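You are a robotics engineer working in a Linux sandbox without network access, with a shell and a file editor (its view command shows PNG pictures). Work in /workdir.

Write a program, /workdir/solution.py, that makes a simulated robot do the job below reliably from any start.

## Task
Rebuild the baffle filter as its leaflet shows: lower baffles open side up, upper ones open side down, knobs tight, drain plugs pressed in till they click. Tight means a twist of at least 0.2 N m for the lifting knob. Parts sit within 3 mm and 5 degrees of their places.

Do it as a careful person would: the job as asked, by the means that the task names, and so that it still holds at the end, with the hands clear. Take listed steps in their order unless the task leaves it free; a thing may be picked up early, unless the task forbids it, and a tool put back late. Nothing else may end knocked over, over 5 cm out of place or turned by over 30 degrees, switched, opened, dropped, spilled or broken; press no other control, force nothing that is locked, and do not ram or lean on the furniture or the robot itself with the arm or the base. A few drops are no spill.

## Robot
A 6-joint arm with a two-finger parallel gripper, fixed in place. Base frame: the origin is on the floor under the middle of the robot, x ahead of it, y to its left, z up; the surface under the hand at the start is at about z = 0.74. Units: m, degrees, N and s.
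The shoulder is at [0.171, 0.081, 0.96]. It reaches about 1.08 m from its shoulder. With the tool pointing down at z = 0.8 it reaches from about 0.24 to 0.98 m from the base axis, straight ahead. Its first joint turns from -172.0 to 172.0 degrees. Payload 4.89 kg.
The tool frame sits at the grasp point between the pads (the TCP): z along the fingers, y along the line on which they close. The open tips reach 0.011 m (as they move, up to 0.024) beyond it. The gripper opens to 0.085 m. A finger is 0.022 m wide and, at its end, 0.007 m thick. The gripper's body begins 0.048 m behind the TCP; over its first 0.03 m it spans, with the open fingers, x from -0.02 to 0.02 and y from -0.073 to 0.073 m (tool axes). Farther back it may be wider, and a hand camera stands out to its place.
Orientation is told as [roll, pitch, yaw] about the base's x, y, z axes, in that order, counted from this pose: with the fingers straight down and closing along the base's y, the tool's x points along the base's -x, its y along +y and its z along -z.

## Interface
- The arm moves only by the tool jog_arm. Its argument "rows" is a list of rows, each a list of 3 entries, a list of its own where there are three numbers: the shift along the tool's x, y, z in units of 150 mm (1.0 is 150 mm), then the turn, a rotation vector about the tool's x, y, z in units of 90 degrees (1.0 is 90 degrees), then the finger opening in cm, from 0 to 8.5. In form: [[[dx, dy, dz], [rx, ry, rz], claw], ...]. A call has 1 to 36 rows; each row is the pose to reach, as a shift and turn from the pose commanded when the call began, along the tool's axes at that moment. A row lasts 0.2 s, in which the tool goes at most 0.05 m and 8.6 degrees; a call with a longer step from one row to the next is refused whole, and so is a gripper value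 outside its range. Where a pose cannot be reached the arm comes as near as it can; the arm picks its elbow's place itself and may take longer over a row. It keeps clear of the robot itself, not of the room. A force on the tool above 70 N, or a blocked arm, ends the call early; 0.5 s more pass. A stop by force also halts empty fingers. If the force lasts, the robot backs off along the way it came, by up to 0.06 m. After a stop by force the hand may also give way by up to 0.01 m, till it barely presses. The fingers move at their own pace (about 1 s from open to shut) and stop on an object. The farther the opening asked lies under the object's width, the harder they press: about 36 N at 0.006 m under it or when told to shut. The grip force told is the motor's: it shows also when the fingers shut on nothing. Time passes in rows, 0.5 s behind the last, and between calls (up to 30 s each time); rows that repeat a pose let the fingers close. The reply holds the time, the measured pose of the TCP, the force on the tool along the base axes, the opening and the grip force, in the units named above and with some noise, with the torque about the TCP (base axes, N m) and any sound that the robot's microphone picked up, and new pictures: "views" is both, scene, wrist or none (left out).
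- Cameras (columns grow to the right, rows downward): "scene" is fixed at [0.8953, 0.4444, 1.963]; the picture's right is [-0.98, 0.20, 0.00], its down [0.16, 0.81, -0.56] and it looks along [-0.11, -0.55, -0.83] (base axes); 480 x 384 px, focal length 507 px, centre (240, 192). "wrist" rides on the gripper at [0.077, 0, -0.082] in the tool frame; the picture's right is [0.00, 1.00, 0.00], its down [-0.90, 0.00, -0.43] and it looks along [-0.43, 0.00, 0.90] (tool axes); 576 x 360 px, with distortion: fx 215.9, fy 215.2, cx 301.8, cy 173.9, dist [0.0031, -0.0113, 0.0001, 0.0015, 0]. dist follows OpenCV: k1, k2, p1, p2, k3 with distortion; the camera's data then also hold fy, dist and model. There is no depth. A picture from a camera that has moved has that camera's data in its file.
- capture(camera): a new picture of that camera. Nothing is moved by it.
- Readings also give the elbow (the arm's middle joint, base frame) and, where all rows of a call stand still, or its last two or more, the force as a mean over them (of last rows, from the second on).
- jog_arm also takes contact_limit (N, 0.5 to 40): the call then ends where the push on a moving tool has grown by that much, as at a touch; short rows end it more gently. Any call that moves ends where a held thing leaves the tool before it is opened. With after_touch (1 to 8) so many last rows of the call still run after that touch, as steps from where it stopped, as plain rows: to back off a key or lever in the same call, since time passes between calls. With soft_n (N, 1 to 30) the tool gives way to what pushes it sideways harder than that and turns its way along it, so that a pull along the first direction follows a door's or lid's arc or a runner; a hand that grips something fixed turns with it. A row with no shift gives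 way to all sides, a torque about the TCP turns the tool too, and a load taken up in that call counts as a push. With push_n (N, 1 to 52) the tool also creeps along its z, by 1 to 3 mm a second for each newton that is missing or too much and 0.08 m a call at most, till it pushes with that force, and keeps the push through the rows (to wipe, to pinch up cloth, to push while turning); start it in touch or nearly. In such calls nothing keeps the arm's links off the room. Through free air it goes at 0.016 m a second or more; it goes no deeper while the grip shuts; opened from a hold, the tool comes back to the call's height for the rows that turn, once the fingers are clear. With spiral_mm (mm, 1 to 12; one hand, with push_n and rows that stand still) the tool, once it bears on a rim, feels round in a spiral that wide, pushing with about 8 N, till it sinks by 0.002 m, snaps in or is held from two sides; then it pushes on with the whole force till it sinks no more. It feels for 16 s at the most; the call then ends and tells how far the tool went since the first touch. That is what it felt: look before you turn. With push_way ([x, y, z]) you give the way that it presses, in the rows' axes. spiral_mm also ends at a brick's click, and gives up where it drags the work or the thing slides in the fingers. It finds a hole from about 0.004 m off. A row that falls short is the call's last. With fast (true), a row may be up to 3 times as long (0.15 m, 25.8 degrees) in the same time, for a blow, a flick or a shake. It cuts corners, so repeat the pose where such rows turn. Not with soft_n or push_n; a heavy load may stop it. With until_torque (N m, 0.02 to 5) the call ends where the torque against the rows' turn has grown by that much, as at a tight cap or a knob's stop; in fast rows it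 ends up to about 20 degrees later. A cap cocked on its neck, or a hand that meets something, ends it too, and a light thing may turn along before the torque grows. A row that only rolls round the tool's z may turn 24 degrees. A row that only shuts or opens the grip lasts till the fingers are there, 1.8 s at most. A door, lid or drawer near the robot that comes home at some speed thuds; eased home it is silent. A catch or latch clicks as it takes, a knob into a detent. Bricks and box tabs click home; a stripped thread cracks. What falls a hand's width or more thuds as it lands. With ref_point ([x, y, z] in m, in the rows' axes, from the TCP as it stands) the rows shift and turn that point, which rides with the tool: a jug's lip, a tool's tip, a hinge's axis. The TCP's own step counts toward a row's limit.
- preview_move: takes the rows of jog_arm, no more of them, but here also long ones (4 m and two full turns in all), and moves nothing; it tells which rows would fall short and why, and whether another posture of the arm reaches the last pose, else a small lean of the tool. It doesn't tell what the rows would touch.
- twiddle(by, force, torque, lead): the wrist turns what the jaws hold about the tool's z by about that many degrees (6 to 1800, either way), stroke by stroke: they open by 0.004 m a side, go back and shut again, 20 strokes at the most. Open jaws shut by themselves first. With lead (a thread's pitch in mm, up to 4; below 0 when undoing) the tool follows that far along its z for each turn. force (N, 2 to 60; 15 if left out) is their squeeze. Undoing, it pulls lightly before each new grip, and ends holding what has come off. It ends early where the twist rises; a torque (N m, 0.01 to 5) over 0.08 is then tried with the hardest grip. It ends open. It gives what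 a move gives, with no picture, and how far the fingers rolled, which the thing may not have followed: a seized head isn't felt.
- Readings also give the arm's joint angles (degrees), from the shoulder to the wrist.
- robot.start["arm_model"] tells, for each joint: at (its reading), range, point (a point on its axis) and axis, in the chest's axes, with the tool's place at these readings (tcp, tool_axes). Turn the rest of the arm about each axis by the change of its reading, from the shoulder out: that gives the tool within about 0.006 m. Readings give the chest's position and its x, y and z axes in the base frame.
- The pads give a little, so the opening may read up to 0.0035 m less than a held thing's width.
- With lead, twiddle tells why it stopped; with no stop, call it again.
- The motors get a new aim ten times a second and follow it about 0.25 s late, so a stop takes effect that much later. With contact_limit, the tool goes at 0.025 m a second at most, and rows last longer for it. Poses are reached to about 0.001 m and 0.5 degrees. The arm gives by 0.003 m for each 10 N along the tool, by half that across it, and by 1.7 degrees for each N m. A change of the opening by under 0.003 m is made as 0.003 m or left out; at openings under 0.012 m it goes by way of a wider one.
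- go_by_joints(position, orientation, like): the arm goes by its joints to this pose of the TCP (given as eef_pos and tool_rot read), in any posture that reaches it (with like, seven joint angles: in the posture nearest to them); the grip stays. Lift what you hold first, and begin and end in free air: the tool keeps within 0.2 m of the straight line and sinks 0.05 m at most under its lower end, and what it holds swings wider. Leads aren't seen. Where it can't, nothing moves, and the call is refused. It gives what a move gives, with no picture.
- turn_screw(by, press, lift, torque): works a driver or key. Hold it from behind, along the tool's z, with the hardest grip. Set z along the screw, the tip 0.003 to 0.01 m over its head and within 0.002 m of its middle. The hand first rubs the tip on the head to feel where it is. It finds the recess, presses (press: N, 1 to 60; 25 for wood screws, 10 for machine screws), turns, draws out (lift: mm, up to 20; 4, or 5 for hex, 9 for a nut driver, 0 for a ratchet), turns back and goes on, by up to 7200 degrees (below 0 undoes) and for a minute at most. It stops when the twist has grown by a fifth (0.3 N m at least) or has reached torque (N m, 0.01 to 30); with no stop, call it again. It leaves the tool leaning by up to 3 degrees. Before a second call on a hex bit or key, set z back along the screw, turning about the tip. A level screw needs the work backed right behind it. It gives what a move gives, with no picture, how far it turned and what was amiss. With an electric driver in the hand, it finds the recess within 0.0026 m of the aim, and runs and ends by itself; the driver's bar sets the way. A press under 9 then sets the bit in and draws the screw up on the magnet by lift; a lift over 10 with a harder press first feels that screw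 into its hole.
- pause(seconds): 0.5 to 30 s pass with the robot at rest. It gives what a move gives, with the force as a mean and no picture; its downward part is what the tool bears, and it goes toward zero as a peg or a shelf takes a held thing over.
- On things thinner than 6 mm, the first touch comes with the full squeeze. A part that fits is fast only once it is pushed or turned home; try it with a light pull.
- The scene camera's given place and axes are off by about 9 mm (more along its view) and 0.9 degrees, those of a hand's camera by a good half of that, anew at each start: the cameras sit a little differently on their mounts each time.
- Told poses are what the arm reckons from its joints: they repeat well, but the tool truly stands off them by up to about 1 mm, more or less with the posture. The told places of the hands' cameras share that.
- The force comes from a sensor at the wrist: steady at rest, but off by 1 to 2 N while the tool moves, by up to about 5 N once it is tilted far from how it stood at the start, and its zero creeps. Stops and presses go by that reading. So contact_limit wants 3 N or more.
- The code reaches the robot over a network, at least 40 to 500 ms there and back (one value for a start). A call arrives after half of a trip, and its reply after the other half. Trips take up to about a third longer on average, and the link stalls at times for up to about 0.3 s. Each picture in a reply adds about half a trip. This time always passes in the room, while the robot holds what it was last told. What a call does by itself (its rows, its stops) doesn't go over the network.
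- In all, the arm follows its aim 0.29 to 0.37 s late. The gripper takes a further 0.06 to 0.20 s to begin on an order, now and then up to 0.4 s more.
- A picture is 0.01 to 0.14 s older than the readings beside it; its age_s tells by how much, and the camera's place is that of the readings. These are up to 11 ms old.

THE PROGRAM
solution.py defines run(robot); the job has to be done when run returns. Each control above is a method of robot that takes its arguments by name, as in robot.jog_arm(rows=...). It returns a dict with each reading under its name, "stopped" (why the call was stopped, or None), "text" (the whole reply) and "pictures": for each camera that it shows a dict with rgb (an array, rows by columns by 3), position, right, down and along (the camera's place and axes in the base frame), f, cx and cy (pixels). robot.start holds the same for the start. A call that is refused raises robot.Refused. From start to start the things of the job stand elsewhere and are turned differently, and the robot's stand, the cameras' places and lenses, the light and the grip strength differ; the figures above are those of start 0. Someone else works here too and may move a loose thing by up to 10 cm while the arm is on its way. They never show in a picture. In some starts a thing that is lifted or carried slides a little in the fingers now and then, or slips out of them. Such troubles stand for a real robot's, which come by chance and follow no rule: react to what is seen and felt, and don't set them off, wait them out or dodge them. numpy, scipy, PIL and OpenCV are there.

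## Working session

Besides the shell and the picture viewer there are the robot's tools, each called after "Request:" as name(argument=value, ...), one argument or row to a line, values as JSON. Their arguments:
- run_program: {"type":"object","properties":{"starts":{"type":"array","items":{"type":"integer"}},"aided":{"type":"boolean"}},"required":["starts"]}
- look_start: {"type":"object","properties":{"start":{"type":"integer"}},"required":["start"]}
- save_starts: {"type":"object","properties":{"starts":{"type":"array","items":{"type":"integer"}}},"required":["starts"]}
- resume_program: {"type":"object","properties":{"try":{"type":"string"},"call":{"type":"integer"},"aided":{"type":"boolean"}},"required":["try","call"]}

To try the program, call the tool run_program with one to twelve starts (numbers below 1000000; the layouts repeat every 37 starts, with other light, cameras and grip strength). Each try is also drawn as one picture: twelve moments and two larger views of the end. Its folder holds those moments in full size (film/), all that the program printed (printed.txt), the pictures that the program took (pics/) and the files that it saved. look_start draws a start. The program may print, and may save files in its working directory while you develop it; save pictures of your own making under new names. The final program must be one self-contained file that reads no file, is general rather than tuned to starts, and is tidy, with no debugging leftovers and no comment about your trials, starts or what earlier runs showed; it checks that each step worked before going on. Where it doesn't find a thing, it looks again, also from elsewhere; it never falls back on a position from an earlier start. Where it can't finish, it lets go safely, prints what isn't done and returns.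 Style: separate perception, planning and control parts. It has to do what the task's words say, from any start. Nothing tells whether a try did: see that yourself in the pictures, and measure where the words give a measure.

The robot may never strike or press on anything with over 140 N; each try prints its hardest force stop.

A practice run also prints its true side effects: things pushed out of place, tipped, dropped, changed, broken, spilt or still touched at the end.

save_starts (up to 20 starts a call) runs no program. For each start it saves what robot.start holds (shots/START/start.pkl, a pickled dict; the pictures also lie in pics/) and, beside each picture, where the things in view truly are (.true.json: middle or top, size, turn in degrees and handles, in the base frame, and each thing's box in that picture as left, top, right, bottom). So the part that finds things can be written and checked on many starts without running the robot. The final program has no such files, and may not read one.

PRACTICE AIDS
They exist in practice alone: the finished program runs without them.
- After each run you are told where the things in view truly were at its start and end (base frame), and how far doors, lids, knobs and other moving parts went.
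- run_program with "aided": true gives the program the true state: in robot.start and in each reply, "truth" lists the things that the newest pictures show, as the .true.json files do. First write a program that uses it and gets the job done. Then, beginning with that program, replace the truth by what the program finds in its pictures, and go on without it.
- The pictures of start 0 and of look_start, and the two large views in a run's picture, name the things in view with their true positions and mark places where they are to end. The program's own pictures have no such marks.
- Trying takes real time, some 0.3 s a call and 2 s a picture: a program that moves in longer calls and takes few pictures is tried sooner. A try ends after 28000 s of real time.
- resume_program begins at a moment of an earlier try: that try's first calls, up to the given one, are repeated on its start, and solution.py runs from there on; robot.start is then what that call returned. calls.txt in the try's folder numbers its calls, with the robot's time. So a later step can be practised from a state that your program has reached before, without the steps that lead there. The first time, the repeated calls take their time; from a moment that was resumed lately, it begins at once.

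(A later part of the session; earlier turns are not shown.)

```bash
cd /workdir; cat src/c_bench.py src/d_parts.py
```

```text
LEVEL = np.eye(3)


def level_prior(pose, height=0.05):
    """The prior for something that lies flat at a known height, anywhere near."""
    return Prior(pose, LEVEL, (50, 50, height), (0.01, 0.01, 10))


def mean_support(views, shape, pose, blockers=()):
    support = np.concatenate([edge_support(view, shape, pose, blockers)[1] for view in views])
    return support.mean() if len(support) >= 12 else 0.0


def best_of(fits):
    """The best of some (score, pose) pairs."""
    return max(fits, key=lambda fit: fit[0])


def twin_nearest(pose, like):
    return pose if pose[:3, 0] @ like[:3, 0] > 0 else pose @ spin("z", 180)


def find_bench(views, near, half_size, yaws):
    """The bench's pose from the blue mat, or None; its x points away from the robot."""
    maps = [TopView(view, near, half_size, 6 * MM) for view in views]
    blue = np.clip(sum(top.draw(-top.view.warmth) * top.seen for top in maps), -1, 1)
    scores, best_yaws = maps[0].search(blue, [(MAT_SIZE, 1), (MAT_SIZE + 0.07, -1)], yaws)
    if scores.max() < 0.5:
        return None
    bench = maps[0].best_pose(scores, best_yaws)
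    bench = fit_pose(MAT, views, level_prior(bench), (10, 6, 4, 2.5, 1.5))
    return bench if bench[:3, 0] @ bench[:3, 3] > 0 else bench @ spin("z", 180)


def find_frame(view, bench, shape=FRAME, like=None, blockers=()):
    """The frame's pose from its grey ring, or None.

    `like` is its earlier pose. At the first sighting there is none, and the pose takes up the camera's error.
    """
    top = TopView(view, bench @ shift(z=14 * MM), (0.36, 0.42), 3 * MM)
    layers = [((0.250, 0.125), -0.3), ((0.328, 0.204), 1), ((0.362, 0.238), -0.7)]
    scores, yaws = top.search((top.draw(view.grey) - 0.4) * top.seen, layers, range(0, 180, 3))
    rough = top.best_pose(scores, yaws) @ shift(z=-14 * MM)
    rough = rough if like is None else twin_nearest(rough, like)
    fits = []
    for nearer in (-0.05, -0.025, 0, 0.025, 0.05) if like is None else (0,):
        pose = shift(*(view.eye - rough[:3, 3]) * nearer) @ rough
        pose = slide(view, shape, pose, 18 * MM, 2 * MM, (-3, -1.5, 0, 1.5, 3), blockers)
        prior = Prior(pose, LEVEL, (50, 50, 10), (1, 1, 10)) if like is None else level_prior(pose)
        pose = fit_pose(shape, [view], prior, (4, 3, 2, 1.5), blockers)
        fits.append((mean_support([view], shape, pose, blockers), pose))
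    support, pose = best_of(fits)
    return pose if support > 0.48 else None


class WristCamera:
    """Turns replies into views, and measures how the camera really sits on the hand."""

    def __init__(self, start):
        self.told_mount = inverse(tool_pose(start)) @ told_camera(start["pictures"]["wrist"])
        self.mount, self.calibrated = self.told_mount, False
        self.lens = View(start["pictures"]["wrist"], self.told_mount, Thing(hand_shape(FULLY_OPEN / MM), np.eye(4)))

    def view(self, reply):
        picture = reply["pictures"]["wrist"]
        tool = make_pose(reply["eef_pos"], (told_camera(picture) @ inverse(self.told_mount))[:3, :3])
        hand = Thing(hand_shape(round(reply["gripper_width"] / MM)), tool)
        view = View(picture, tool @ self.mount, hand)
        view.hand_margin = 2 if self.calibrated else 20
        return view

    def calibrate(self, views, sightings):
        """Fit the mount and the frame's pose to views of the frame; sightings are its poses view by view."""
        first = sightings[0]
        twins = [twin_nearest(pose, first) for pose in sightings]
        frame = shift(first[0, 3], first[1, 3], TABLE_HEIGHT + MAT_THICKNESS) @ spin("z", heading(first))
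        priors = (level_prior(frame, height=0.3), Prior(self.told_mount, LEVEL, (8, 8, 8), (0.7, 0.7, 0.7)))
        information = np.zeros((12, 12))
        information[:6, :6], information[6:, 6:] = map(prior_information, priors)
        found = [match_edges(view, FRAME, pose, 1.5) for view, pose in zip(views, twins)]
        alone = [mean_support([view], FRAME, pose) for view, pose in zip(views, twins)]
        for reach in (60, 20, 6, 2.5, 1.5, 1.5):
            if reach < 3:
                found = [match_edges(view, FRAME, frame, reach) for view in views]
            for _ in range(2):
                normal = information.copy()
                pull = information @ np.r_[step_between(frame, priors[0].pose), step_between(self.mount, self.told_mount)]
                for view, matches in zip(views, found):
                    points, misses, slopes = edge_misses(view, matches, frame)
                    tool_axes = view.hand.pose[:3, :3]
                    rows = np.c_[slopes, np.cross(points - frame[:3, 3], slopes),
                                 -slopes @ tool_axes, -np.cross(points - view.eye, slopes) @ tool_axes]
                    weighted = rows.T * robust_weights(matches, misses, reach)
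                    normal, pull = normal + weighted @ rows, pull - weighted @ misses
                step = np.linalg.solve(normal, pull)
                frame, self.mount = nudged(frame, step[:6]), nudged(self.mount, step[6:])
                for view in views:
                    view.move_camera(view.hand.pose @ self.mount)
        self.calibrated = all(mean_support([view], FRAME, frame) > best - 0.07 for view, best in zip(views, alone))
        return frame if self.calibrated else None


def settled(ground, shape, pose):
    """The pose lowered and tipped on the ground till its middle sinks no further."""
    for limit in (0.3, 0.2, 0.05):
        arms = shape.points @ pose[:3, :3].T
        arms = arms[arms[:, 2] < np.percentile(arms[:, 2], 60)]
        gaps = arms[:, 2] + pose[2, 3] - ground.height_under(arms + pose[:3, 3])
        lifts = np.c_[np.ones(len(arms)), arms[:, 1], -arms[:, 0]]
        rise, *tip = linprog([1, 0, 0], -lifts, gaps, bounds=[(None, None), (-limit, limit), (-limit, limit)]).x
        pose = nudged(pose, np.array([0, 0, rise, *tip, 0]))
        if np.abs(tip).max() < 0.01:
            break
    return pose


def ways_to_lie(kind, yaw):
    """The orientations in which a part can rest on a level top."""
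    if kind.round:
        lying = [spin("z", turn) @ spin("y", tilt) for turn in range(0, 360, 24) for tilt in (90, 72, 108)]
        return [np.eye(4), spin("x", 180), *lying]
    if kind is BAR:
        return [spin("z", yaw), spin("z", yaw + 180)]
    return [spin("z", yaw) @ spin("x", roll) for roll in (0, 180, 90, -90)]


def distinct(poses):
    kept = []
    for pose in poses:
        if all(abs(pose[2, 3] - other[2, 3]) > 1.5 * MM or distance(pose, other) > 10 * MM or turn_between(pose, other) > 4
               for other in kept):
            kept.append(pose)
    return kept


def balances(ground, shape, pose):
    """Whether a long part touches the ground about its middle, so that it may lie level over a step."""
    points = carry(pose, shape.points[np.abs(shape.points[:, 0]) < 25 * MM])
    return abs((points[:, 2] - ground.height_under(points)).min()) < 2 * MM


# How well a picture bears a part out: a score, the share of its edges found and the share of its colour.
Likeness = namedtuple("Likeness", "score edges colour")


def in_sight(view, part):
    """The share of a part that lies inside the picture and clear of the hand."""
    return view.shows(view.project(carry(part.pose, part.shape.points))).mean()


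def sharpness(view, part):
    """Pixels for each millimetre of level ground at the part."""
    ray = view.eye - part.position
    return view.focal[0] * MM * ray[2] / dot(ray, ray)


def hollowness(view, baffle):
    """From -1 for a baffle whose top is shaded evenly from side to side, as its back is, to 1 for a trough."""
    x, y = np.meshgrid(np.linspace(-0.07, 0.07, 36), np.linspace(-0.01, 0.01, 21), indexing="ij")
    top = np.sign(baffle.pose[2, 2]) * baffle.shape.size[2] / 2
    pixels = view.project(carry(baffle.pose, np.dstack([x, y, np.full_like(x, top)])))
    pixels = pixels[view.shows(pixels.reshape(-1, 2)).reshape(x.shape).all(1)]
    light = view.sample(view.rgb.astype(np.float32), pixels).mean(2) if len(pixels) else np.zeros((0, 1))
    light = light[np.median(light, axis=1) < 235]
    if len(light) < 8:
        return 0.0
    profile = np.median(np.log(light + 6), axis=0)
    unevenness = np.std(profile - np.polyval(np.polyfit(y[0], profile, 1), y[0]))
    return np.clip(np.log2(unevenness / 0.009 + 1e-6), -1, 1)


def coloured_area(view, part):
    """Where a picture should have the part's own colour; the sides of long parts mirror the ground."""
    if part.kind.round:
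        return view.silhouette([part])
    corners = carry(part.pose, box(-0.5, 0.5, -0.5, 0.5, -0.5, 0.5) * part.shape.size)
    upward = part.pose[:3, 1 + np.abs(part.pose[2, 1:3]).argmax()]
    return view.cover([corners[(corners - part.position) @ upward * upward[2] > 0]]) & view.silhouette([part])


def spread_out(view, points):
    """Weights by which points that fall on one spot of the picture count only once."""
    _, cell, crowd = np.unique(np.floor(view.project(points) / 2) @ (1, 4096), return_inverse=True, return_counts=True)
    return 1 / crowd[cell]


def likeness(view, part, blockers=(), backdrop=False):
    """`backdrop` masks known things; the right colour there says nothing for the part, though a wrong one speaks against it."""
    points, support = edge_support(view, part.shape, part.pose, blockers)
    inside = coloured_area(view, part) & (view.clear > 0)
    if len(points) < 8 or not inside.any():
        return Likeness(0, 0, 0)
    colour = getattr(view, part.kind.colour)[inside]
    telling = np.minimum(colour - 0.5, (inside & np.logical_not(backdrop))[inside])
    score = (support - 0.35) @ spread_out(view, carry(part.pose, points)) + 0.15 * telling.sum()
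    if part.kind is BAFFLE:
        upward = part.pose[2, 2]
        score += 25 * hollowness(view, part) * np.sign(upward) if abs(upward) > 0.5 else -25
    return Likeness(score, support.mean(), colour.mean())


def plausible(like):
    return like.edges > 0.45 and like.colour > 0.55 or like.edges > 0.37 and like.colour > 0.85


def glares(view, part):
    """Whether a part that should look dark may be mirroring a lamp: it is grey all over, if not dark."""
    inside = coloured_area(view, part) & (view.clear > 0)
    return part.kind in MAY_GLARE and np.maximum(view.grey, view.dull)[inside].mean() > 0.7


def resting_prior(kind, pose, uneven):
    if kind.round:
        axis = pose[:3, 2]
        at_rest = axis * (UP if abs(axis[2]) > 0.7 else 1 - UP)
        if uneven or angle_between(axis, at_rest) > 11:
            return Prior(pose, LEVEL, (10, 10, 0.6), (5, 5, 30))
        return Prior(make_pose(pose[:3, 3], aligning(axis, at_rest) @ pose[:3, :3]), LEVEL, (10, 10, 0.6), (0.8, 0.8, 30))
    if uneven:
        return Prior(pose, pose[:3, :3], (20, 20, 0.5), (1, 0.4, 10))
    return Prior(pose, LEVEL, (20, 20, 0.1), (0.05, 0.05, 10))


def identify(kind, views, spot, ground, blockers, earlier=()):
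    """The part, resting as it best fits the views, that the first of them shows at a spot or in an earlier pose."""
    view, shape = views[0], kind.shape
    ray = spot[:3, 3] - view.eye
    heights = ground.height_under(carry(spot, shape.points * ((2, 2, 1) if kind.round else (1.1, 1.5, 1))))
    low, high = heights.min(), min(heights.max(), ground.bench[2, 3] + 0.045)
    uneven = high - low > 2 * MM
    backdrops = [kind is not PLUG and each.silhouette(blockers) for each in views]

    def on_level(way, level):
        heights = shape.points @ way[2, :3]
        shown = 0 if kind.round else heights.max()
        along = (level - heights.min() + shown - view.eye[2]) / ray[2]
        return make_pose(view.eye + ray * along - UP * shown, way[:3, :3])

    def slid(pose):
        return slide(view, shape, pose, 5 * MM, MM, (0,) if kind.round else (-2, 0, 2))

    def best(poses, count):
        def score(pose):
            part = Thing(shape, pose, kind)
            return sum(likeness(each, part, blockers, backdrop).score for each, backdrop in zip(views, backdrops))
        return sorted(poses, key=score)[-count:]

    def slid_along(pose):
        return slid(best([pose @ shift(x * MM) for x in range(-64, 65, 8)], 1)[0])

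    guesses = best([slid(on_level(way, (low + high) / 2)) for way in ways_to_lie(kind, heading(spot))], 5)
    if not kind.round:
        guesses.append(slid_along(guesses[-1]))
    if uneven:
        nudges = [shift(x * 3 * MM, y * 3 * MM) for x, y in ((1, 0), (-1, 0), (0, 1), (0, -1))]
        levels = [shift(*ray * (level - (low + high) / 2) / ray[2])
                  for level in np.linspace(low, high, 2 + int((high - low) / 0.015))]
        tipped = [settled(ground, shape, nudge @ level @ guess) for guess, level, nudge in product(guesses, levels, nudges)]
        balanced = [] if kind.round else [pose for pose in levels[-1] @ np.array(guesses) if balances(ground, shape, pose)]
        guesses = best([slid(pose) for pose in distinct(tipped + balanced)], 8)

    def fitted(pose):
        return fit_pose(shape, views, resting_prior(kind, pose, uneven), (3, 2, 1.5), blockers)

    fits = best(map(fitted, [*guesses, *earlier]), 1)
    if uneven and not kind.round:
        fits = best([*fits, fitted(slid_along(fits[0]))], 1)
    if kind is BAFFLE:
        fits += [fitted(start) for pose in (fits[0], fits[0] @ spin("x", 180)) for start in (pose, slid(pose))]
    pose = best(fits, 1)[0]
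    if kind.round:
        pose = fitted(pose)
    elif uneven and shape.apart(pose, resting := settled(ground, shape, pose)) < 2.5 * MM:
        pose = fit_pose(shape, views, resting_prior(kind, resting, False), (2, 1.5), blockers)
    return Thing(shape, pose, kind, tuple(views))


def spots_of(kind, view, bench, explained):
    """Level poses at which the picture has a patch of the part's colour and size, the best first."""
    height, cell = (9 * MM, 2 * MM) if kind.round else (12 * MM, 3 * MM)
    top = TopView(view, bench @ shift(*TABLE_MIDDLE, height), TABLE_SIZE / 2 - 8 * MM, cell)
    open_ground = top.seen & (top.draw(explained) < 0.5) & (np.linalg.norm(top.points - view.eye, axis=2) < 0.55)
    evidence = (top.draw(getattr(view, kind.colour)) - 0.3) * open_ground
    size = kind.shape.size[:2]
    if kind.round:
        scores, yaws = top.search(evidence, [(size * 0.8, 1), (size * 1.5, 0), (size * 2.2, -0.8)], [0])
    else:
        scores, yaws = top.search(evidence, [(size, 1), (size + 0.02, -0.5)], range(0, 180, 4))
    return top.best_poses(scores, yaws, size * 0.8, kind.count + 2, 0.45)


def strays_of(kind, view, bench, near):
    """Level poses near a point at which the picture has the part's outline, or a plug's colour, on any ground."""
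    middle = carry(inverse(bench), near)
    strength = np.sqrt(view.slopes[..., 0] + view.slopes[..., 2])
    image = view.red - 0.3 if kind is PLUG else (strength / (strength + 4) - 0.3) * (1 - view.taken)
    size, spots = kind.shape.size[:2], []
    layers, turns = [(size - 7 * MM, -0.5), (size + 4 * MM, 1), (size + 14 * MM, -0.3)], range(0, 180, 2)
    if kind.round:
        layers, turns = [(size * 1.1, 1), (size * 1.8, -0.5)], [0]
    for height in (16 * MM, 38 * MM):
        top = TopView(view, bench @ shift(*middle[:2], height), (0.26, 0.26), 1.5 * MM)
        scores, yaws = top.search(top.draw(image) * top.seen, layers, turns)
        spots += top.best_poses(scores, yaws, size * 0.3, 3, 0.03)
    return spots


def shows_through(view, part, things):
    """How well the view bears out the edges of other things that the part would hide if it were there (0 to 1)."""
    inside = cv2.erode(view.silhouette([part]).astype(np.float32), np.ones((3, 3), np.uint8))
    hidden = [np.zeros(6)]
    for thing in things:
        points, support = edge_support(view, thing.shape, thing.pose, [other for other in things if other is not thing])
        if len(points):
            points = carry(thing.pose, points)
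            hidden.append(support[part.hides(points, view.eye) & (view.sample(inside, view.project(points)[None])[0] > 0.5)])
    return np.concatenate(hidden).mean()


def stretches(kind, points):
    """Edge samples in groups: those at either end of a long part, and the rest."""
    ends = np.sign(points[:, 0]) * (np.abs(points[:, 0]) > kind.shape.size[0] / 2 - 9 * MM) * (not kind.round)
    return [ends == side for side in ((0,) if kind.round else (-1, 0, 1))]


def held_support(view, kind, pose):
    """How well a view bears out a part in the jaws: its edges, each end as much as the middle, and its colour."""
    points, support = edge_support(view, kind.shape, pose)
    groups = [group * spread_out(view, carry(pose, points)) for group in stretches(kind, points)]
    colour = getattr(view, kind.colour)[view.silhouette([Thing(kind.shape, pose)]) & (view.clear > 0)]
    edges = np.mean([(support @ group + 2) / (group.sum() + 5) for group in groups])
    return edges * (0.5 + colour.sum() / (2 * colour.size + 1))


def measure_held(view, kind, held):
    """The pose of the part in the jaws, in the tool's axes, when it was last at `held`; and its edge support.

    The pads let it slide and pivot only in their own plane. One picture does not tell how far away a small
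    part is, so that is left as it was.
    """
    tool, shape = view.hand.pose, kind.shape
    pads = tool @ shift(z=0.02)
    if kind.round:
        x, _, z = held[:3, 3] - carry(inverse(tool), view.eye)
        pads = tool @ shift(*held[:3, 3]) @ spin("y", np.degrees(np.arctan2(x, z)))

    def best(pose, xs=(0,), zs=(0,), pitches=(0,)):
        x, z, pitch = np.array(list(product(xs, zs, pitches))).T
        poses = pads @ shift(x * MM, 0, z * MM) @ spin("y", pitch) @ inverse(pads) @ pose
        return poses[edge_scores(view, shape, pose, poses, groups=partial(stretches, kind)).argmax()]

    def fitted(start, doubt):
        prior = Prior(start, pads[:3, :3], (1, 0.3, 0.05 if kind.round else 0.5), (0.5, 1.5, 0.3))
        pose = fit_pose(shape, [view], prior, (2.5, 1.5, 1.5))
        return held_support(view, kind, pose) - doubt, pose

    if kind.round:
        fits = [fitted(tool @ held, 0)]
        fits += [fitted(best(tool @ held, np.arange(-9, 9.1, 0.5), pitches=[pitch]), 0.04 + abs(pitch) / 250)
                 for pitch in range(-25, 26, 5)]
    else:
        fits = [fitted(tool @ held @ spin("x", roll), abs(roll) / 400) for roll in range(-10, 11, 5)]
        start = best_of(fits)[1]
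        fits += [fitted(best(start, range(-10, 11), range(-2, 10), np.arange(-1.5, 2) + pitch), 0.03 + abs(pitch) / 300)
                 for pitch in range(-12, 13, 4)]
        for middle in range(-90, 91, 20) if best_of(fits)[0] < 0.5 else ():
            far = pads @ shift(middle * MM) @ inverse(pads) @ fits[2][1]
            fits.append(fitted(best(far, range(-10, 11), pitches=range(-6, 7)), 0.1))
    pose = best_of(fits)[1]
    return nudged(held, step_between(held, inverse(tool) @ pose) * (1, 0, 1, 0, 1, 0)), held_support(view, kind, pose)


class Stock:
    """What is known of the bench: the frame, the seats that are filled and the parts that lie loose."""

    def __init__(self, bench, frame):
        self.bench, self.frame = bench, Thing(FRAME, frame)
        self.loose, self.filled, self.stray = [], [], None

    @property
    def assembly(self):
        """The frame and the parts that are in it."""
        return [self.frame] + [Thing(seat.kind.shape, self.frame.pose @ seat.poses[0]) for seat in self.filled]

    def terrain(self, without=None):
        others = [part for part in self.loose if part is not without]
        return Terrain(self.bench, [Thing(HOLDERS, self.bench), *self.assembly, *others])

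    def holds(self, seat):
        return any(seat is other for other in self.filled)

    def count(self, kind):
        return sum(each.kind is kind for each in self.loose + self.filled)

    def suited(self, seat):
        """The loose parts that can fill a seat; a baffle has to lie the right way up for it."""
        upward = seat.poses[0, 2, 2]
        return [part for part in self.loose if part.kind is seat.kind and (part.kind.round or part.pose[2, 2] * upward > 0.5)]

    def track_frame(self, view, held=()):
        """Fit the frame anew where it was last seen. Tells whether it is still there."""
        blockers = [*self.assembly[1:], *held]
        fits = []
        for start in (self.frame.pose, slide(view, FRAME, self.frame.pose, 6 * MM, 1.5 * MM, (-1, 0, 1), blockers)):
            prior = Prior(self.frame.pose, LEVEL, (2, 2, 0.2), (0.05, 0.05, 0.5))
            pose = fit_pose(FRAME, [view], prior, (3, 2, 1.5), blockers, start)
            fits.append((mean_support([view], FRAME, pose, blockers) - 0.03 * len(fits), pose))
        support, pose = best_of(fits)
        if support > 0.4:
            self.frame.pose = shift(pose[0, 3], pose[1, 3], self.frame.pose[2, 3]) @ spin("z", heading(pose))
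        return support > 0.4

    def refind_frame(self, view, held=()):
        """Look for the frame, with what is in it, all over the mat. Tells whether it was found."""
        into_frame = inverse(self.frame.pose)
        whole = Shape([carry(into_frame @ thing.pose, corners) / MM for thing in self.assembly
                       for corners in thing.shape.corners], spacing=2.5)
        pose = find_frame(view, self.bench, whole, self.frame.pose, held)
        if pose is not None:
            self.frame.pose = pose
        return pose is not None

    def shows_seated(self, views, seat, height=0):
        """Whether the views show a part in this seat, or standing this much above it."""
        kind, blockers = seat.kind, [thing for thing, other in zip(self.assembly, [None, *self.filled]) if other is not seat]
        place = raised(self.frame.pose @ seat.poses[0], height)
        pose = fit_pose(kind.shape, views, Prior(place, LEVEL, (0.7, 0.7, 2), (2, 2, 1)), (4, 3, 2, 1.5), blockers)
        part = Thing(kind.shape, pose, kind)
        like, hidden = likeness(views[0], part, blockers), shows_through(views[0], part, blockers)
        coloured = like.colour > 0.5 or kind in MAY_GLARE
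        in_place = kind.shape.apart(pose, place) < max(4.5 * MM, seat.play)
        return coloured and in_place and like.edges > max(0.47, hidden + seat.lead)

    def shows_filled(self, views, seat):
        """Whether the views show a part in this seat, fast or not yet."""
        return any(self.shows_seated(views, seat, height) for height in sorted({seat.rest, 0}, reverse=True))

    def may_be_caught(self, part):
        """Whether a part has strayed or lies against one of the mat's holders."""
        gaps = carry(part.pose, part.shape.points)[:, None] - carry(self.bench, HOLDERS.points[::5])
        return part is self.stray or np.linalg.norm(gaps, axis=2).min() < 8 * MM

    def beside(self, part):
        """What a part may lie on or behind: the assembly and, if it has strayed, the other loose parts."""
        return self.assembly + [other for other in self.loose if part is self.stray and other is not part]

    def well_measured(self, part):
        """A part needs two views from different sides, unless it is long and lies flat on even ground."""
        heights = Terrain(self.bench, self.beside(part)).height_under(carry(part.pose, part.shape.points))
        flat = not part.kind.round and np.ptp(heights) < 2 * MM and abs(part.pose[2, 2]) > np.cos(np.radians(1.5))
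        sights = np.array([view.eye for view in part.views] or [UP]) - part.position
        return flat or angle_between(sights, sights[0]).max() > 15

    def measure(self, part, view):
        """Fit a loose part anew where it was last seen. Tells whether it is still there."""
        top, blockers = 0 if part.kind.round else part.shape.size[2] / 2, self.beside(part)
        spot, ground = make_pose(part.position + UP * top) @ spin("z", heading(part.pose)), Terrain(self.bench, blockers)
        view = view.without(blockers) if part is self.stray else view
        fits = [identify(part.kind, views, spot, ground, blockers, [part.pose]) for views in ([view], [view, *part.views[:3]])]
        alone, joint = (likeness(view, fit, blockers) for fit in fits)
        fit, like = (fits[1], joint) if joint.edges > alone.edges - 0.15 else (fits[0], alone)
        there = plausible(like) or like.edges > 0.55 and glares(view, fit)
        if there:
            part.pose, part.views = fit.pose, fit.views
        return there

    def update(self, view, target=None):
        """Take in a view: check the parts that it should show, measure the target, add parts that are new."""
        blockers = self.assembly
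        for part in list(self.loose):
            sharper = sharpness(view, part) / max((sharpness(earlier, part) for earlier in part.views), default=0.1)
            due = in_sight(view, part) > 0.8 and sharper > 0.6 and (
                sharper > 1.15 or not plausible(likeness(view, part, blockers)))
            if (due or part is target) and not self.measure(part, view):
                self.loose.remove(part)
        explained = view.silhouette([Thing(LEAFLET, self.bench), *blockers, *self.loose], 1)
        ground = Terrain(self.bench, blockers)
        for rivals in ((BAR, BAFFLE), (KNOB,), (PLUG,)):
            parts = [identify(kind, [view], spot, ground, blockers)
                     for kind in rivals for spot in spots_of(kind, view, self.bench, explained)]
            likes = {part: likeness(view, part, blockers) for part in parts}
            for part in sorted(parts, key=likes.get, reverse=True):
                outline = view.silhouette([part], 1)
                if plausible(likes[part]) and explained[outline].mean() < 0.45:
                    explained = explained | outline
                    if in_sight(view, part) > (0.9 if part.kind.round else 0.65) and sharpness(view, part) > 0.35:
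                        self.loose.append(part)

    def find_stray(self, kind, view, near):
        """Look for a part that lies on the frame or on other parts, by the edges that nothing known accounts for."""
        known = self.assembly + self.loose
        ground, rest = Terrain(self.bench, known), view.without([*known, Thing(MAT, self.bench)])
        rest.taken[view.silhouette([Thing(LEAFLET, self.bench)], 1)] = 1
        parts = [identify(kind, [rest], spot, ground, known) for spot in strays_of(kind, rest, self.bench, near)]
        likes = {part: likeness(rest, part, known) for part in parts if in_sight(view, part) > 0.65}
        parts = [part for part, like in likes.items() if like.edges > 0.45 and like.colour > 0.5
                 and all(distance(part.pose, thing.pose) > 5 * MM for thing in known[1:])
                 and shows_through(view, part, known) < 0.35]
        if parts:
            self.stray = max(parts, key=lambda part: likes[part].score)
            self.loose.append(self.stray)
```

```bash
cd /workdir; cat src/g_space.py src/h_moves.py
```

```text
# =====================================================================================
# Planning
# =====================================================================================

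Posture = namedtuple("Posture", "reachable roll zero_roll joints")


class Kinematics:
    """The arm's posture for a tool pose: three parallel joints, a wrist set off to the side, a roll joint."""

    SIDE_OFFSET, WRIST_LINK, HAND_LENGTH = 0.134, 0.100, 0.242
    SPAN = (0.25, 0.808)
    ROLL_LIMIT = 170

    def __init__(self, start):
        self.shoulder = np.add(start["chest position"], start["arm_model"]["point"][0])

    def posture(self, tools, slack=0):
        """Whether the poses can be reached, their last joint's angle and zero, and the wrist joints' places.

        With slack 1 the margins of reach are given up, as is fine for poses that are only passed through.
        """
        along, tool_x = tools[..., :3, 2], tools[..., :3, 0]
        wrist = tools[..., :3, 3] - self.HAND_LENGTH * along - self.shoulder
        radius = np.hypot(wrist[..., 0], wrist[..., 1])
        base = np.arctan2(wrist[..., 1], wrist[..., 0]) - np.arcsin(self.SIDE_OFFSET / np.maximum(radius, 0.15))
        side = np.stack([-np.sin(base), np.cos(base), np.zeros_like(base)], -1)
        zero_roll = unit(np.cross(side, along))
        link = wrist + self.WRIST_LINK * zero_roll
        forearm = link - self.SIDE_OFFSET * side
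        span = np.linalg.norm(forearm, axis=-1)
        roll = np.degrees(np.arctan2(dot(np.cross(zero_roll, tool_x), along), dot(zero_roll, tool_x)))
        reachable = ((span > self.SPAN[0]) & (span < self.SPAN[1] + 6 * MM * slack) & (radius > 0.38 - 0.08 * slack)
                     & (np.abs(roll) < self.ROLL_LIMIT + 4 * slack) & (np.abs(dot(side, along)) < 0.9))
        return Posture(reachable, roll, zero_roll, np.stack([wrist, link, forearm], -2) + self.shoulder)

    def blend(self, start, goal, fractions):
        """Poses on the straight way between two, turned so that the last joint never passes its stop."""
        fractions = np.asarray(fractions)[:, None]
        tools = start + fractions[..., None] * (goal - start)
        along = tools[:, :3, 2] = unit(tools[:, :3, 2])
        first, last = self.posture(np.stack([start, goal])).roll
        roll, zero = np.radians(first + fractions * (last - first)), self.posture(tools).zero_roll
        tools[:, :3, 0] = zero * np.cos(roll) + np.cross(along, zero) * np.sin(roll)
        tools[:, :3, 1] = np.cross(along, tools[:, :3, 0])
        return tools

    def radius(self, positions):
        return np.linalg.norm((positions - self.shoulder)[..., :2], axis=-1)


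def surface_points(solids, spacing):
    """Points along the edges and the face diagonals of convex solids (mm in, metres out)."""
    points = []
    for corners in map(np.asarray, solids):
        for i, j in {tuple(sorted(pair)) for face in ConvexHull(corners).simplices for pair in zip(face, np.roll(face, 1))}:
            count = int(np.linalg.norm(corners[i] - corners[j]) / spacing) + 2
            points.append(np.linspace(corners[i], corners[j], count))
    points = np.vstack(points)
    return points[np.unique(np.round(points / (spacing / 2)), axis=0, return_index=True)[1]] * MM


@lru_cache(maxsize=None)
def hand_points(opening_mm):
    """Points on the fingertips and on the rest of the hand, in the tool's axes."""
    fingers = finger_solids(opening_mm * MM)
    tips = surface_points(fingers[:4], 4)
    tips = np.vstack([tips[tips[:, 2] > tip_depth(opening_mm * MM) - 30 * MM], np.vstack(fingers[:2]) * MM])
    return tips, surface_points(fingers[4:] + PALM + KNUCKLES + HAND_CAMERA + HAND_BLOCK, 24)


JOINT_BALL = 0.068 * unit(np.array([p for p in product((-1, 0, 1), (-1, 0, 1), (-1, 0)) if any(p)], float))


class Terrain:
    """The height of everything that the arm can run into, on a millimetre grid over the bench."""

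    CORNER, CELLS = np.array([-0.50, -0.70]), (950, 1450)

    def __init__(self, bench, things):
        self.bench, self.into_bench = bench, inverse(bench)
        layer = np.full(self.CELLS, -MAT_THICKNESS, np.float32)
        solids = [carry(self.into_bench @ thing.pose, corners)
                  for thing in (Thing(MAT, bench), *things) for corners in thing.shape.corners]
        for corners in sorted(solids, key=lambda corners: corners[:, 2].max()):
            outline = np.round((corners[:, 1::-1] - self.CORNER[::-1]) / MM).astype(np.int32)
            cv2.fillConvexPoly(layer, cv2.convexHull(outline), float(corners[:, 2].max()))
        self.heights = np.maximum(layer, self.room())

    @classmethod
    @lru_cache(maxsize=None)
    def room(cls):
        """Table, leaflet and walls."""
        x, y = (cls.CORNER[k] + np.arange(cls.CELLS[k]) * MM for k in (0, 1))
        x, y = x[:, None], y[None]
        leaflet = np.clip((x - LEAFLET_FOOT) * LEAFLET_SLOPE, 0, 0.275) * (np.abs(y) < LEAFLET_SIDE)
        return np.where((x > BACK_WALL) | (y < RIGHT_WALL), 3.0, leaflet - MAT_THICKNESS).astype(np.float32)

    @cached_property
    def tight(self):
        return cv2.dilate(self.heights, np.ones((3, 3), np.uint8))

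    @cached_property
    def wide(self):
        return cv2.dilate(self.heights, np.ones((19, 19), np.uint8))

    @cached_property
    def room_around(self):
        """Each cell's distance from the nearest thing, step or table edge."""
        level = self.heights[::3, ::3]
        steps = cv2.morphologyEx(level, cv2.MORPH_GRADIENT, np.ones((3, 3), np.uint8)) > MM
        free = (level < MM) & ~steps
        free[:int((TABLE_FRONT - self.CORNER[0]) / MM / 3)] = False
        free[:, int((TABLE_LEFT - self.CORNER[1]) / MM / 3):] = False
        room = cv2.distanceTransform(free.astype(np.uint8), cv2.DIST_L2, 3) * 3 * MM
        return room.repeat(3, 0).repeat(3, 1)

    def read(self, grid, points):
        """A grid's values under points given in the bench's axes."""
        i, j = (np.clip(((points[..., k] - self.CORNER[k]) / MM + 0.5).astype(int), 0, self.CELLS[k] - 1) for k in (0, 1))
        return grid[i, j]

    def under(self, grid, points):
        return self.read(grid, carry(self.into_bench, points))

    def height_under(self, points):
        return self.under(self.heights, points) + self.bench[2, 3]

    def gap(self, grid, poses, points, floor=-1.0):
        """For each pose, the least height of its points over a grid."""
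        poses = self.into_bench @ poses
        placed = points @ poses[:, :3, :3].transpose(0, 2, 1) + poses[:, None, :3, 3]
        return (placed[..., 2] - np.maximum(self.read(grid, placed), floor)).min(1)


class Space:
    """Where the arm can be, and how it gets there. With a margin under 1 the hand may brush things."""

    TRAVEL_GAP = 14 * MM
    UNSEEN = 20 * MM    # on its way the hand stays over anything this high that may have been put down

    def __init__(self, kinematics, terrain, margin=1):
        self.kinematics, self.terrain = kinematics, terrain
        self.tip_gap, self.bulk_gap = 1.2 * MM * margin, 4 * MM * margin

    def joint_gap(self, posture):
        balls = make_pose(posture.joints.reshape(-1, 3))
        return self.terrain.gap(self.terrain.wide, balls, JOINT_BALL).reshape(-1, 3).min(1)

    def fits(self, tools, openings):
        """Which tool poses can be reached without touching anything, at each of the given openings."""
        terrain = self.terrain
        posture = self.kinematics.posture(tools)
        good = posture.reachable & (self.joint_gap(posture) > self.bulk_gap)
        for opening in openings:
            tip_points, bulk_points = hand_points(round(opening / MM))
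            good[good] = terrain.gap(terrain.tight, tools[good], tip_points) > self.tip_gap
            good[good] = terrain.gap(terrain.wide, tools[good], bulk_points) > self.bulk_gap
        return good

    def shortfall(self, tools, width):
        """How far each pose has to be raised for the fingertips to clear, shut on a part and opened from it."""
        gaps = [self.terrain.gap(self.terrain.tight, tools, hand_points(round(opening / MM))[0])
                for opening in (width, release_opening(width))]
        return np.maximum(self.tip_gap + 0.01 * MM - np.min(gaps, axis=0), 0)

    def lift_needed(self, tools, opening, load=()):
        """How far each pose has to be raised to be safe for travel."""
        points = np.vstack([*hand_points(round(opening / MM)), *load])
        gaps = self.terrain.gap(self.terrain.wide, tools, points, floor=self.UNSEEN)
        return np.maximum(self.TRAVEL_GAP - np.minimum(gaps, self.joint_gap(self.kinematics.posture(tools))), 0)

    def arch(self, start, goal, opening, load):
        """The straight way between two poses, bent up over what lies between; None if that fails.

        The way may begin too near to a wall or to the end of the arm's reach, as long as it leaves at once.
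        """
        fractions = np.linspace(0, 1, 49)
        tools = self.kinematics.blend(start, goal, fractions)
        lift, leaving = self.lift_needed(tools, opening, load), fractions < 0.08
        lift[leaving & (lift > 0.2)] = 0
        if lift.max() > 0.2:
            return None
        corners = np.r_[np.c_[fractions, lift], [(0, -1), (1, -1)]]
        top = np.sort([i for i in ConvexHull(corners).vertices if i < len(lift)])
        tools[:, 2, 3] += np.interp(fractions, fractions[top], lift[top])
        return tools if self.kinematics.posture(tools[~leaving], slack=1).reachable.all() else None

    def route(self, start, goal, opening, load=()):
        """Legs of poses that lead clear of everything from start to goal; near a wall by way of the middle."""
        arches = [self.arch(start, goal, opening, load)]
        if arches[0] is None:
            middle = carry(self.terrain.bench, (-0.1, 0, 0.16))
            stops = [start, *(self.upright_at(middle, pose) for pose in (start, goal)), goal]
            arches = [self.arch(a, b, opening, load) for a, b in zip(stops, stops[1:])]
            if any(arch is None for arch in arches):
                return None
        legs, here = [], start
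        for arch in arches:
            legs += [np.stack([here, arch[0]]), arch]
            here = arch[-1]
        return legs + [np.stack([here, goal])]

    def upright_at(self, position, like):
        """The pose at a position with the fingers down and the last joint as in another pose."""
        upright = make_pose(position) @ FINGERS_DOWN
        return upright @ spin("z", self.kinematics.posture(like).roll - self.kinematics.posture(upright).roll)

    def viewpoint(self, points, lens, start, yaws=range(0, 360, 15), tried=()):
        """A free tool pose from which the hand's camera sees the points whole, steeply and from near by.

        `lens` is a view taken with the tool at the origin; `tried` are camera places to keep away from.
        """
        middle = points.mean(0)
        axes = np.array([spin("z", yaw) @ FINGERS_DOWN @ spin("y", pitch) for yaw in yaws for pitch in range(0, 49, 12)])
        rays = unit(np.array([(0, row, 1) for row in (-0.4, -0.25, -0.1)])) @ lens.camera[:3, :3].T
        aims = (lens.eye + np.multiply.outer((0.17, 0.21, 0.25, 0.3, 0.35, 0.41), rays)).reshape(-1, 3)
        tools = (shift(*middle) @ axes[:, None] @ make_pose(-aims)).reshape(-1, 4, 4)
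        local = (points - tools[:, None, :3, 3]) @ tools[:, :3, :3]
        missed = 1 - lens.sample(lens.clear, lens.project(local)).mean(1)
        sights = (tools @ lens.camera)[:, :3, 3] - middle
        turn = self.kinematics.posture(tools).roll - self.kinematics.posture(start).roll
        costs = (40 * missed + np.linalg.norm(sights, axis=1) / 0.06 + (angle_between(sights, UP) / 20) ** 2
                 + np.abs(turn) / 120 + distance(tools, start) / 0.5)
        for eye in tried:
            costs += 10 * (angle_between(sights, eye - middle) < 22)
        for chunk in np.array_split(tools[np.argsort(costs)], 20):
            chunk = chunk[self.fits(chunk, [FULLY_OPEN])]
            for tool in chunk[self.lift_needed(chunk, FULLY_OPEN) == 0][:3]:
                if self.route(start, tool, FULLY_OPEN) is not None:
                    return tool
        return None


# A place in the frame for one part. `poses` are the part's equivalent poses there, in the frame's axes.
# It is lined up `hover` above them, comes to rest `rest` above them, and may be let go `drop` higher still.
# A part that is stopped more than `play` above its rest has missed the seat.
# In a picture of the filled seat, the part's edges show better by `lead` than those that it should hide.
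Seat = namedtuple("Seat", "name kind poses hover play rest drop lead")


def seat_at(name, kind, place, orientation, turns, hover, play, rest=0, drop=0, lead=0.15):
    poses = shift(*np.multiply(place, MM)) @ spin("z", np.array(turns, float)) @ orientation
    return Seat(name, kind, poses, hover * MM, play * MM, rest * MM, drop * MM, lead)


ANY_TURN = range(0, 360, 15)
SEATS = (
    [seat_at(f"lower baffle {k + 1}", BAFFLE, (46 * k - 115, 0, 13), np.eye(4), (90, 270), 48, 6, drop=12)
     for k in range(6)]
    + [seat_at(f"upper baffle {k + 1}", BAFFLE, (46 * k - 92, 0, 21), spin("x", 180), (90, 270), 40, 3.5, lead=0.5)
       for k in range(5)]
    + [seat_at(f"keeper bar {k + 1}", BAR, (0, 86.3 * side, 33.4), np.eye(4), [90 - 90 * side], 28, 5, lead=0.25)
       for k, side in enumerate((1, -1))]
    + [seat_at(f"knob {k + 1}", KNOB, (0, 94 * side, 56.8), np.eye(4), ANY_TURN, 18, 2.5, rest=5.6)
       for k, side in enumerate((1, -1))]
    + [seat_at(f"drain plug {k + 1}", PLUG, (147.4 * side, 0, 28.1), np.eye(4), ANY_TURN, 25, 2.3, rest=5.5)
       for k, side in enumerate((1, -1))])

LEAN_AT_SEAT = {BAFFLE: 13, BAR: 13, KNOB: 4, PLUG: 36}
BITE = {BAFFLE: 3.5 * MM, BAR: 4 * MM, KNOB: 5.5 * MM, PLUG: 3.5 * MM}    # from a grip's middle to the fingertips
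EMPTY = 0.7 * MM    # jaws that shut further than this hold nothing
PLUG_TOP = 6.1 * MM
THREAD_PITCH = 1 * MM
TIGHT = 0.3    # N m; the leaflet asks for at least 0.2
LOOK_BACK = 65 * MM    # how far behind a grasp the hand stops for a last look

# A way to close the jaws on a part: a pose with y across the grip, its width, and the tool's allowed rolls.
Grip = namedtuple("Grip", "pose width rolls cost")

# A tool pose with the opening to come in with, and the part's pose in the tool's axes once the jaws are shut.
Grasp = namedtuple("Grasp", "tool opening width held cost")

# Taking a part to a tool pose, at its seat or (seat is None) at a free spot.
Move = namedtuple("Move", "part grasp tool seat cost")


def grip_pose(middle, across, inward=-UP):
    inward = unit(inward - across * dot(inward, across))
    return make_pose(middle, np.c_[np.cross(across, inward), across, inward])


def grips_on(part):
    """Across the head or end to end for a round part; across a long one, or on one wall of a trough."""
    size, (_, y, z) = part.shape.size, part.pose[:3, :3].T
    if part.kind.round:
        if abs(z[2]) > 0.9:
            return [Grip(grip_pose(part.position, unit(np.cross(z, way[:3, 0]))), size[0], [0], 0)
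                    for way in spin("z", range(0, 180, 15))]
        across = [Grip(grip_pose(part.position + z * higher * MM, unit(np.cross(z, UP))), size[0], range(-30, 31, 15), higher / 4)
                  for higher in (0, 1.5)]
        return [*across, Grip(grip_pose(part.position - z * 4.5 * MM, z), size[2], [0, 12, -12], 4)]
    if abs(z[2]) < 0.5:
        return []
    up, grips = z * np.sign(z[2]), []
    for along in np.array([0, 10, -10, 25, -25, 45, -45]) * MM:
        middle = carry(part.pose, (along, 0, 0)) + up * (size[2] / 2 - BITE[part.kind])
        grips.append(Grip(grip_pose(middle, y, -up), size[1], [0, 10, -10], 0))
        if part.kind is BAFFLE and z[2] > 0:
            grips += [Grip(grip_pose(middle + y * side, y, -up), 1.3 * MM, range(-48, 49, 8), 4)
                      for side in (14.35 * MM, -14.35 * MM)]
    return grips


def grasps_on(part):
    """Every grasp worth trying, as stacks, whatever is in the way."""
    pitches = [0, 12, -12, 24, -24, 36, -33] + ([48, 57, 60] if part.kind.round else [])
    stacks = []
    for grip in grips_on(part):
        asides = (0, 5.5, -5.5) if part.kind.round else [0]
        choices = product((0, 180), grip.rolls, pitches, asides, (0, 1.5, 3), (16, 10, 7))
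        flip, roll, pitch, aside, shallow, room = np.array(list(choices)).T
        corner = -np.sign(pitch) * np.minimum(np.abs(pitch) / 9, 5.5)
        pad = np.clip(corner + aside, -5.5, 5.5) * MM
        hand = spin("y", pitch) @ shift(-pad, 0, BITE[part.kind] - tip_depth(grip.width))
        deeper = 0 if part.kind.round else grip.width / 2 * np.sin(np.radians(np.abs(roll)))
        start = grip.pose @ shift(z=deeper - shallow * MM) @ spin("z", flip)
        tool, held = start @ spin("x", roll) @ hand, inverse(start @ hand) @ part.pose
        cost = (grip.cost + np.abs(roll) / 10 + np.abs(pitch) / 30 + np.abs(aside) / 5 + shallow / 1.5 + (16 - room) / 5
                + angle_between(tool[:, :3, 2], -UP) / 30)
        if not part.kind.round:
            under_camera = part.shape.size[0] / 2 + held[:, 0, 3] - 0.075
            cost += np.abs(held[:, 0, 3]) / 0.05 + np.abs(under_camera) / 0.03
        opening = np.maximum(grip.width + room * MM, 12.5 * MM)
        stacks.append(Grasp(tool, opening, np.full(len(tool), grip.width), held, cost))
    return Grasp(*map(np.concatenate, zip(*stacks))) if stacks else None


def release_opening(width):
    return max(width + 7 * MM, 12.5 * MM)


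def tool_for(goal, held, kind, tool):
    """The tool pose nearest to `tool` that brings a held part to one of the goal's equivalent poses."""
    now = tool @ held
    if kind.round:
        return make_pose(goal[0, :3, 3], aligning(now[:3, 2], goal[0, :3, 2]) @ now[:3, :3]) @ inverse(held)
    return goal[turn_between(goal, now).argmin()] @ inverse(held)


def first(moves):
    return next((move for move in moves if move is not None), None)


class Planner:
    """Chooses how a part gets to its seat: straight there, or first to a free spot where it lies better."""

    def __init__(self, kinematics, stock, start, failures=(), margin=1):
        self.kinematics, self.stock, self.start, self.failures = kinematics, stock, start, failures
        self.crowded = Space(kinematics, stock.terrain(), margin)
        self.without = lru_cache(lambda part: Space(kinematics, stock.terrain(without=part), margin))

    def turning(self, tools, start):
        return np.abs(self.kinematics.posture(tools).roll - self.kinematics.posture(start).roll) / 240

    def free_grasps(self, part, free, crowded, wanted):
        """The wanted grasps that the hand can come to and shut in, the cheapest first."""
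        every = grasps_on(part)
        if every is None:
            return
        costs = every.cost + self.turning(every.tool, self.start) + distance(every.tool, self.start) / 0.6
        for failure in self.failures:
            costs += 3 * ((distance(every.tool, failure) < 6 * MM) & (turn_between(every.tool, failure) < 10))
        order = np.argsort(costs)
        order = order[(wanted(every.held) & self.kinematics.posture(every.tool).reachable)[order]]
        for chunk in np.array_split(order, len(order) // 60 + 1):
            good = np.zeros(len(chunk), bool)
            for opening, width in set(zip(every.opening[chunk], every.width[chunk])):
                alike = (every.opening[chunk] == opening) & (every.width[chunk] == width)
                tools = every.tool[chunk[alike]]
                checks = [free.fits(tools, [width]), crowded.fits(tools, [opening])]
                checks += [crowded.fits(tools @ shift(z=-back), [opening]) for back in (LOOK_BACK, LOOK_BACK / 2)]
                good[alike] = np.all(checks, axis=0) & self.kinematics.posture(raised(tools, 0.04), slack=1).reachable
            for i in chunk[good]:
                yield Grasp(every.tool[i], every.opening[i], every.width[i], every.held[i], costs[i])

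    def cheapest(self, part, grasps, space, seat, placings):
        """The best pairing of a grasp with one of its placings, which are (tool poses, costs)."""
        best, holds = None, Counter()
        for grasp in grasps:
            if best is not None and grasp.cost + 0.5 > best.cost or len(holds) > 120:
                break
            hold = tuple(np.round(grasp.held[:3, 2:] * (10, 500)).flat)
            holds[hold] += 1
            if holds[hold] > (1 if best is None else 4):
                continue
            tools, costs = placings(grasp)
            costs = costs + grasp.cost + self.turning(tools, grasp.tool) + angle_between(tools[:, :3, 2], -UP) / 30
            good = self.kinematics.posture(raised(tools, 0.05)).reachable
            good &= self.kinematics.posture(tools @ shift(z=-LOOK_BACK), slack=1).reachable
            good[good] = space.fits(tools[good], [grasp.width, release_opening(grasp.width)])
            if good.any() and (best is None or costs[good].min() < best.cost):
                best = Move(part, grasp, tools[good][costs[good].argmin()], seat, costs[good].min())
        return best

    def to_seat(self, part, seat, free, crowded):
        goals = raised(self.stock.frame.pose @ seat.poses, seat.rest)
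        upward = goals[0, 2, :3]

        def wanted(held):
            return angle_between(held[:, :3, :3] @ upward, -UP) <= LEAN_AT_SEAT[part.kind]

        def placings(grasp):
            tools = goals @ inverse(grasp.held)
            drops = np.minimum(free.shortfall(tools, grasp.width), seat.drop)
            return raised(tools, drops), drops / 0.01

        return self.cheapest(part, self.free_grasps(part, free, crowded, wanted), free, seat, placings)

    def resting_poses(self, part, way, terrain):
        """Poses, lying that way, on up to three level spots with room for the part and the hand."""
        grid = np.mgrid[TABLE_FRONT:BACK_WALL:0.02, RIGHT_WALL:TABLE_LEFT:0.02, 0:1].reshape(3, -1).T
        grid[:, 2] = terrain.read(terrain.heights, grid)
        turns, length = spin("z", range(0, 360, 30)), 0 if part.kind.round else part.shape.size[0]
        spine = np.multiply.outer(np.linspace(-length / 2, length / 2, 7), turns[:, :3, 0])
        room = terrain.read(terrain.room_around, grid[:, None, None] + spine).min(1) - (0.04 if part.kind.round else 0.028)
        spots = carry(terrain.bench, grid)
        costs = (np.linalg.norm(spots - part.position, axis=1) / 0.25 - np.minimum(room.max(1), 0.05) / 0.015
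                 + (np.abs(self.kinematics.radius(spots) - 0.62) / 0.13) ** 2 - 2 * grid[:, 2] / MAT_THICKNESS)
        chosen = []
        for i in np.argsort(costs):
            if len(chosen) < 3 and room[i].max() > 0 and all(np.linalg.norm(grid[i] - grid[j]) > 0.12 for j in chosen):
                chosen.append(i)
        height = -(part.shape.points @ way[2, :3]).min()
        return [terrain.bench @ shift(*grid[i] + UP * height) @ turn @ way for i in chosen for turn in turns[room[i] > 0]]

    def to_spot(self, part, goals, free, grasps=None, drop=0):
        """A move that lets the part go at most `drop` over one of these poses; a round part may be spun about its axis."""
        if not goals:
            return None
        goals, upward = np.array(goals), goals[0][2, :3]
        rolls_over = part.kind.round and abs(upward[2]) < 0.5

        def spins(held):
            """The turn about its axis that leaves a lying part with the tool above it."""
            if not rolls_over:
                return np.broadcast_to(np.eye(4), held.shape)
            back = -held[..., 2, :3]
            return spin("z", np.degrees(np.arctan2(upward[1], upward[0]) - np.arctan2(back[..., 1], back[..., 0])))

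        def wanted(held):
            return angle_between((held @ inverse(spins(held)))[:, :3, :3] @ upward, -UP) <= 46

        def placings(grasp):
            tools = goals @ spins(grasp.held) @ inverse(grasp.held)
            drops = np.minimum(free.shortfall(tools, grasp.width), drop) if drop else np.zeros(len(tools))
            return raised(tools, drops), np.arange(len(goals)) / len(goals) + drops / 0.003

        return self.cheapest(part, grasps or self.free_grasps(part, free, self.crowded, wanted), free, None, placings)

    def staged(self, part, seat):
        """A move to a free spot that brings the part nearer to a pose from which it can be seated."""
        free = self.without(part)
        if not part.kind.round:
            return self.to_spot(part, self.resting_poses(part, make_pose(axes=seat.poses[0, :3, :3]), free.terrain), free)
        lying = self.resting_poses(part, spin("y", 90), free.terrain)
        if part.kind is KNOB:
            upright = self.resting_poses(part, np.eye(4), free.terrain)
            move = self.to_spot(part, upright, free)
            if move is not None:
                return move
            handy = [pose for pose in lying[:12] if self.to_spot(replace(part, pose=pose), upright, free)]
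        else:
            onward = [(self.to_seat(replace(part, pose=pose), seat, free, free), pose) for pose in lying[:24]]
            onward = sorted((each for each in onward if each[0] is not None), key=lambda each: each[0].cost)
            handy = [pose for _, pose in onward]
        return first(self.to_spot(part, goals, free, drop=drop) for drop in (0, 6 * MM) for goals in (handy, lying))

    def put_away(self, part, grasp):
        """A move that sets a part that is in the jaws down on a free spot, the way up that it nearest has."""
        now = replace(part, pose=grasp.tool @ grasp.held)
        ways = [np.eye(4), spin("x", 180)] + ([spin("y", 90)] if part.kind.round else [])
        as_it_is = spin("z", -heading(now.pose)) @ make_pose(axes=now.pose[:3, :3])
        return first(self.to_spot(now, self.resting_poses(now, way, self.crowded.terrain), self.crowded, [grasp], 15 * MM)
                     for way in (min(ways, key=lambda way: abs(way[2, 2] - now.pose[2, 2])), as_it_is))

    def plan(self, parts, seat):
        """The next move toward filling a seat with one of these parts, or None."""
        parts = sorted(parts, key=lambda part: self.kinematics.radius(part.position))
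        moves = []
        for part in parts:
            move = self.to_seat(part, seat, self.without(part), self.crowded)
            if move is not None:
                moves.append(move)
                if move.cost < 3:
                    break
        return min(moves, key=lambda move: move.cost, default=None) or first(self.staged(part, seat) for part in parts)


def next_move(kinematics, stock, start, failures, parts, seat):
    """The planner's move, with smaller margins only where none is found otherwise."""
    return first(Planner(kinematics, stock, start, failures, margin).plan(parts, seat) for margin in (1, 0, -1.5))
```

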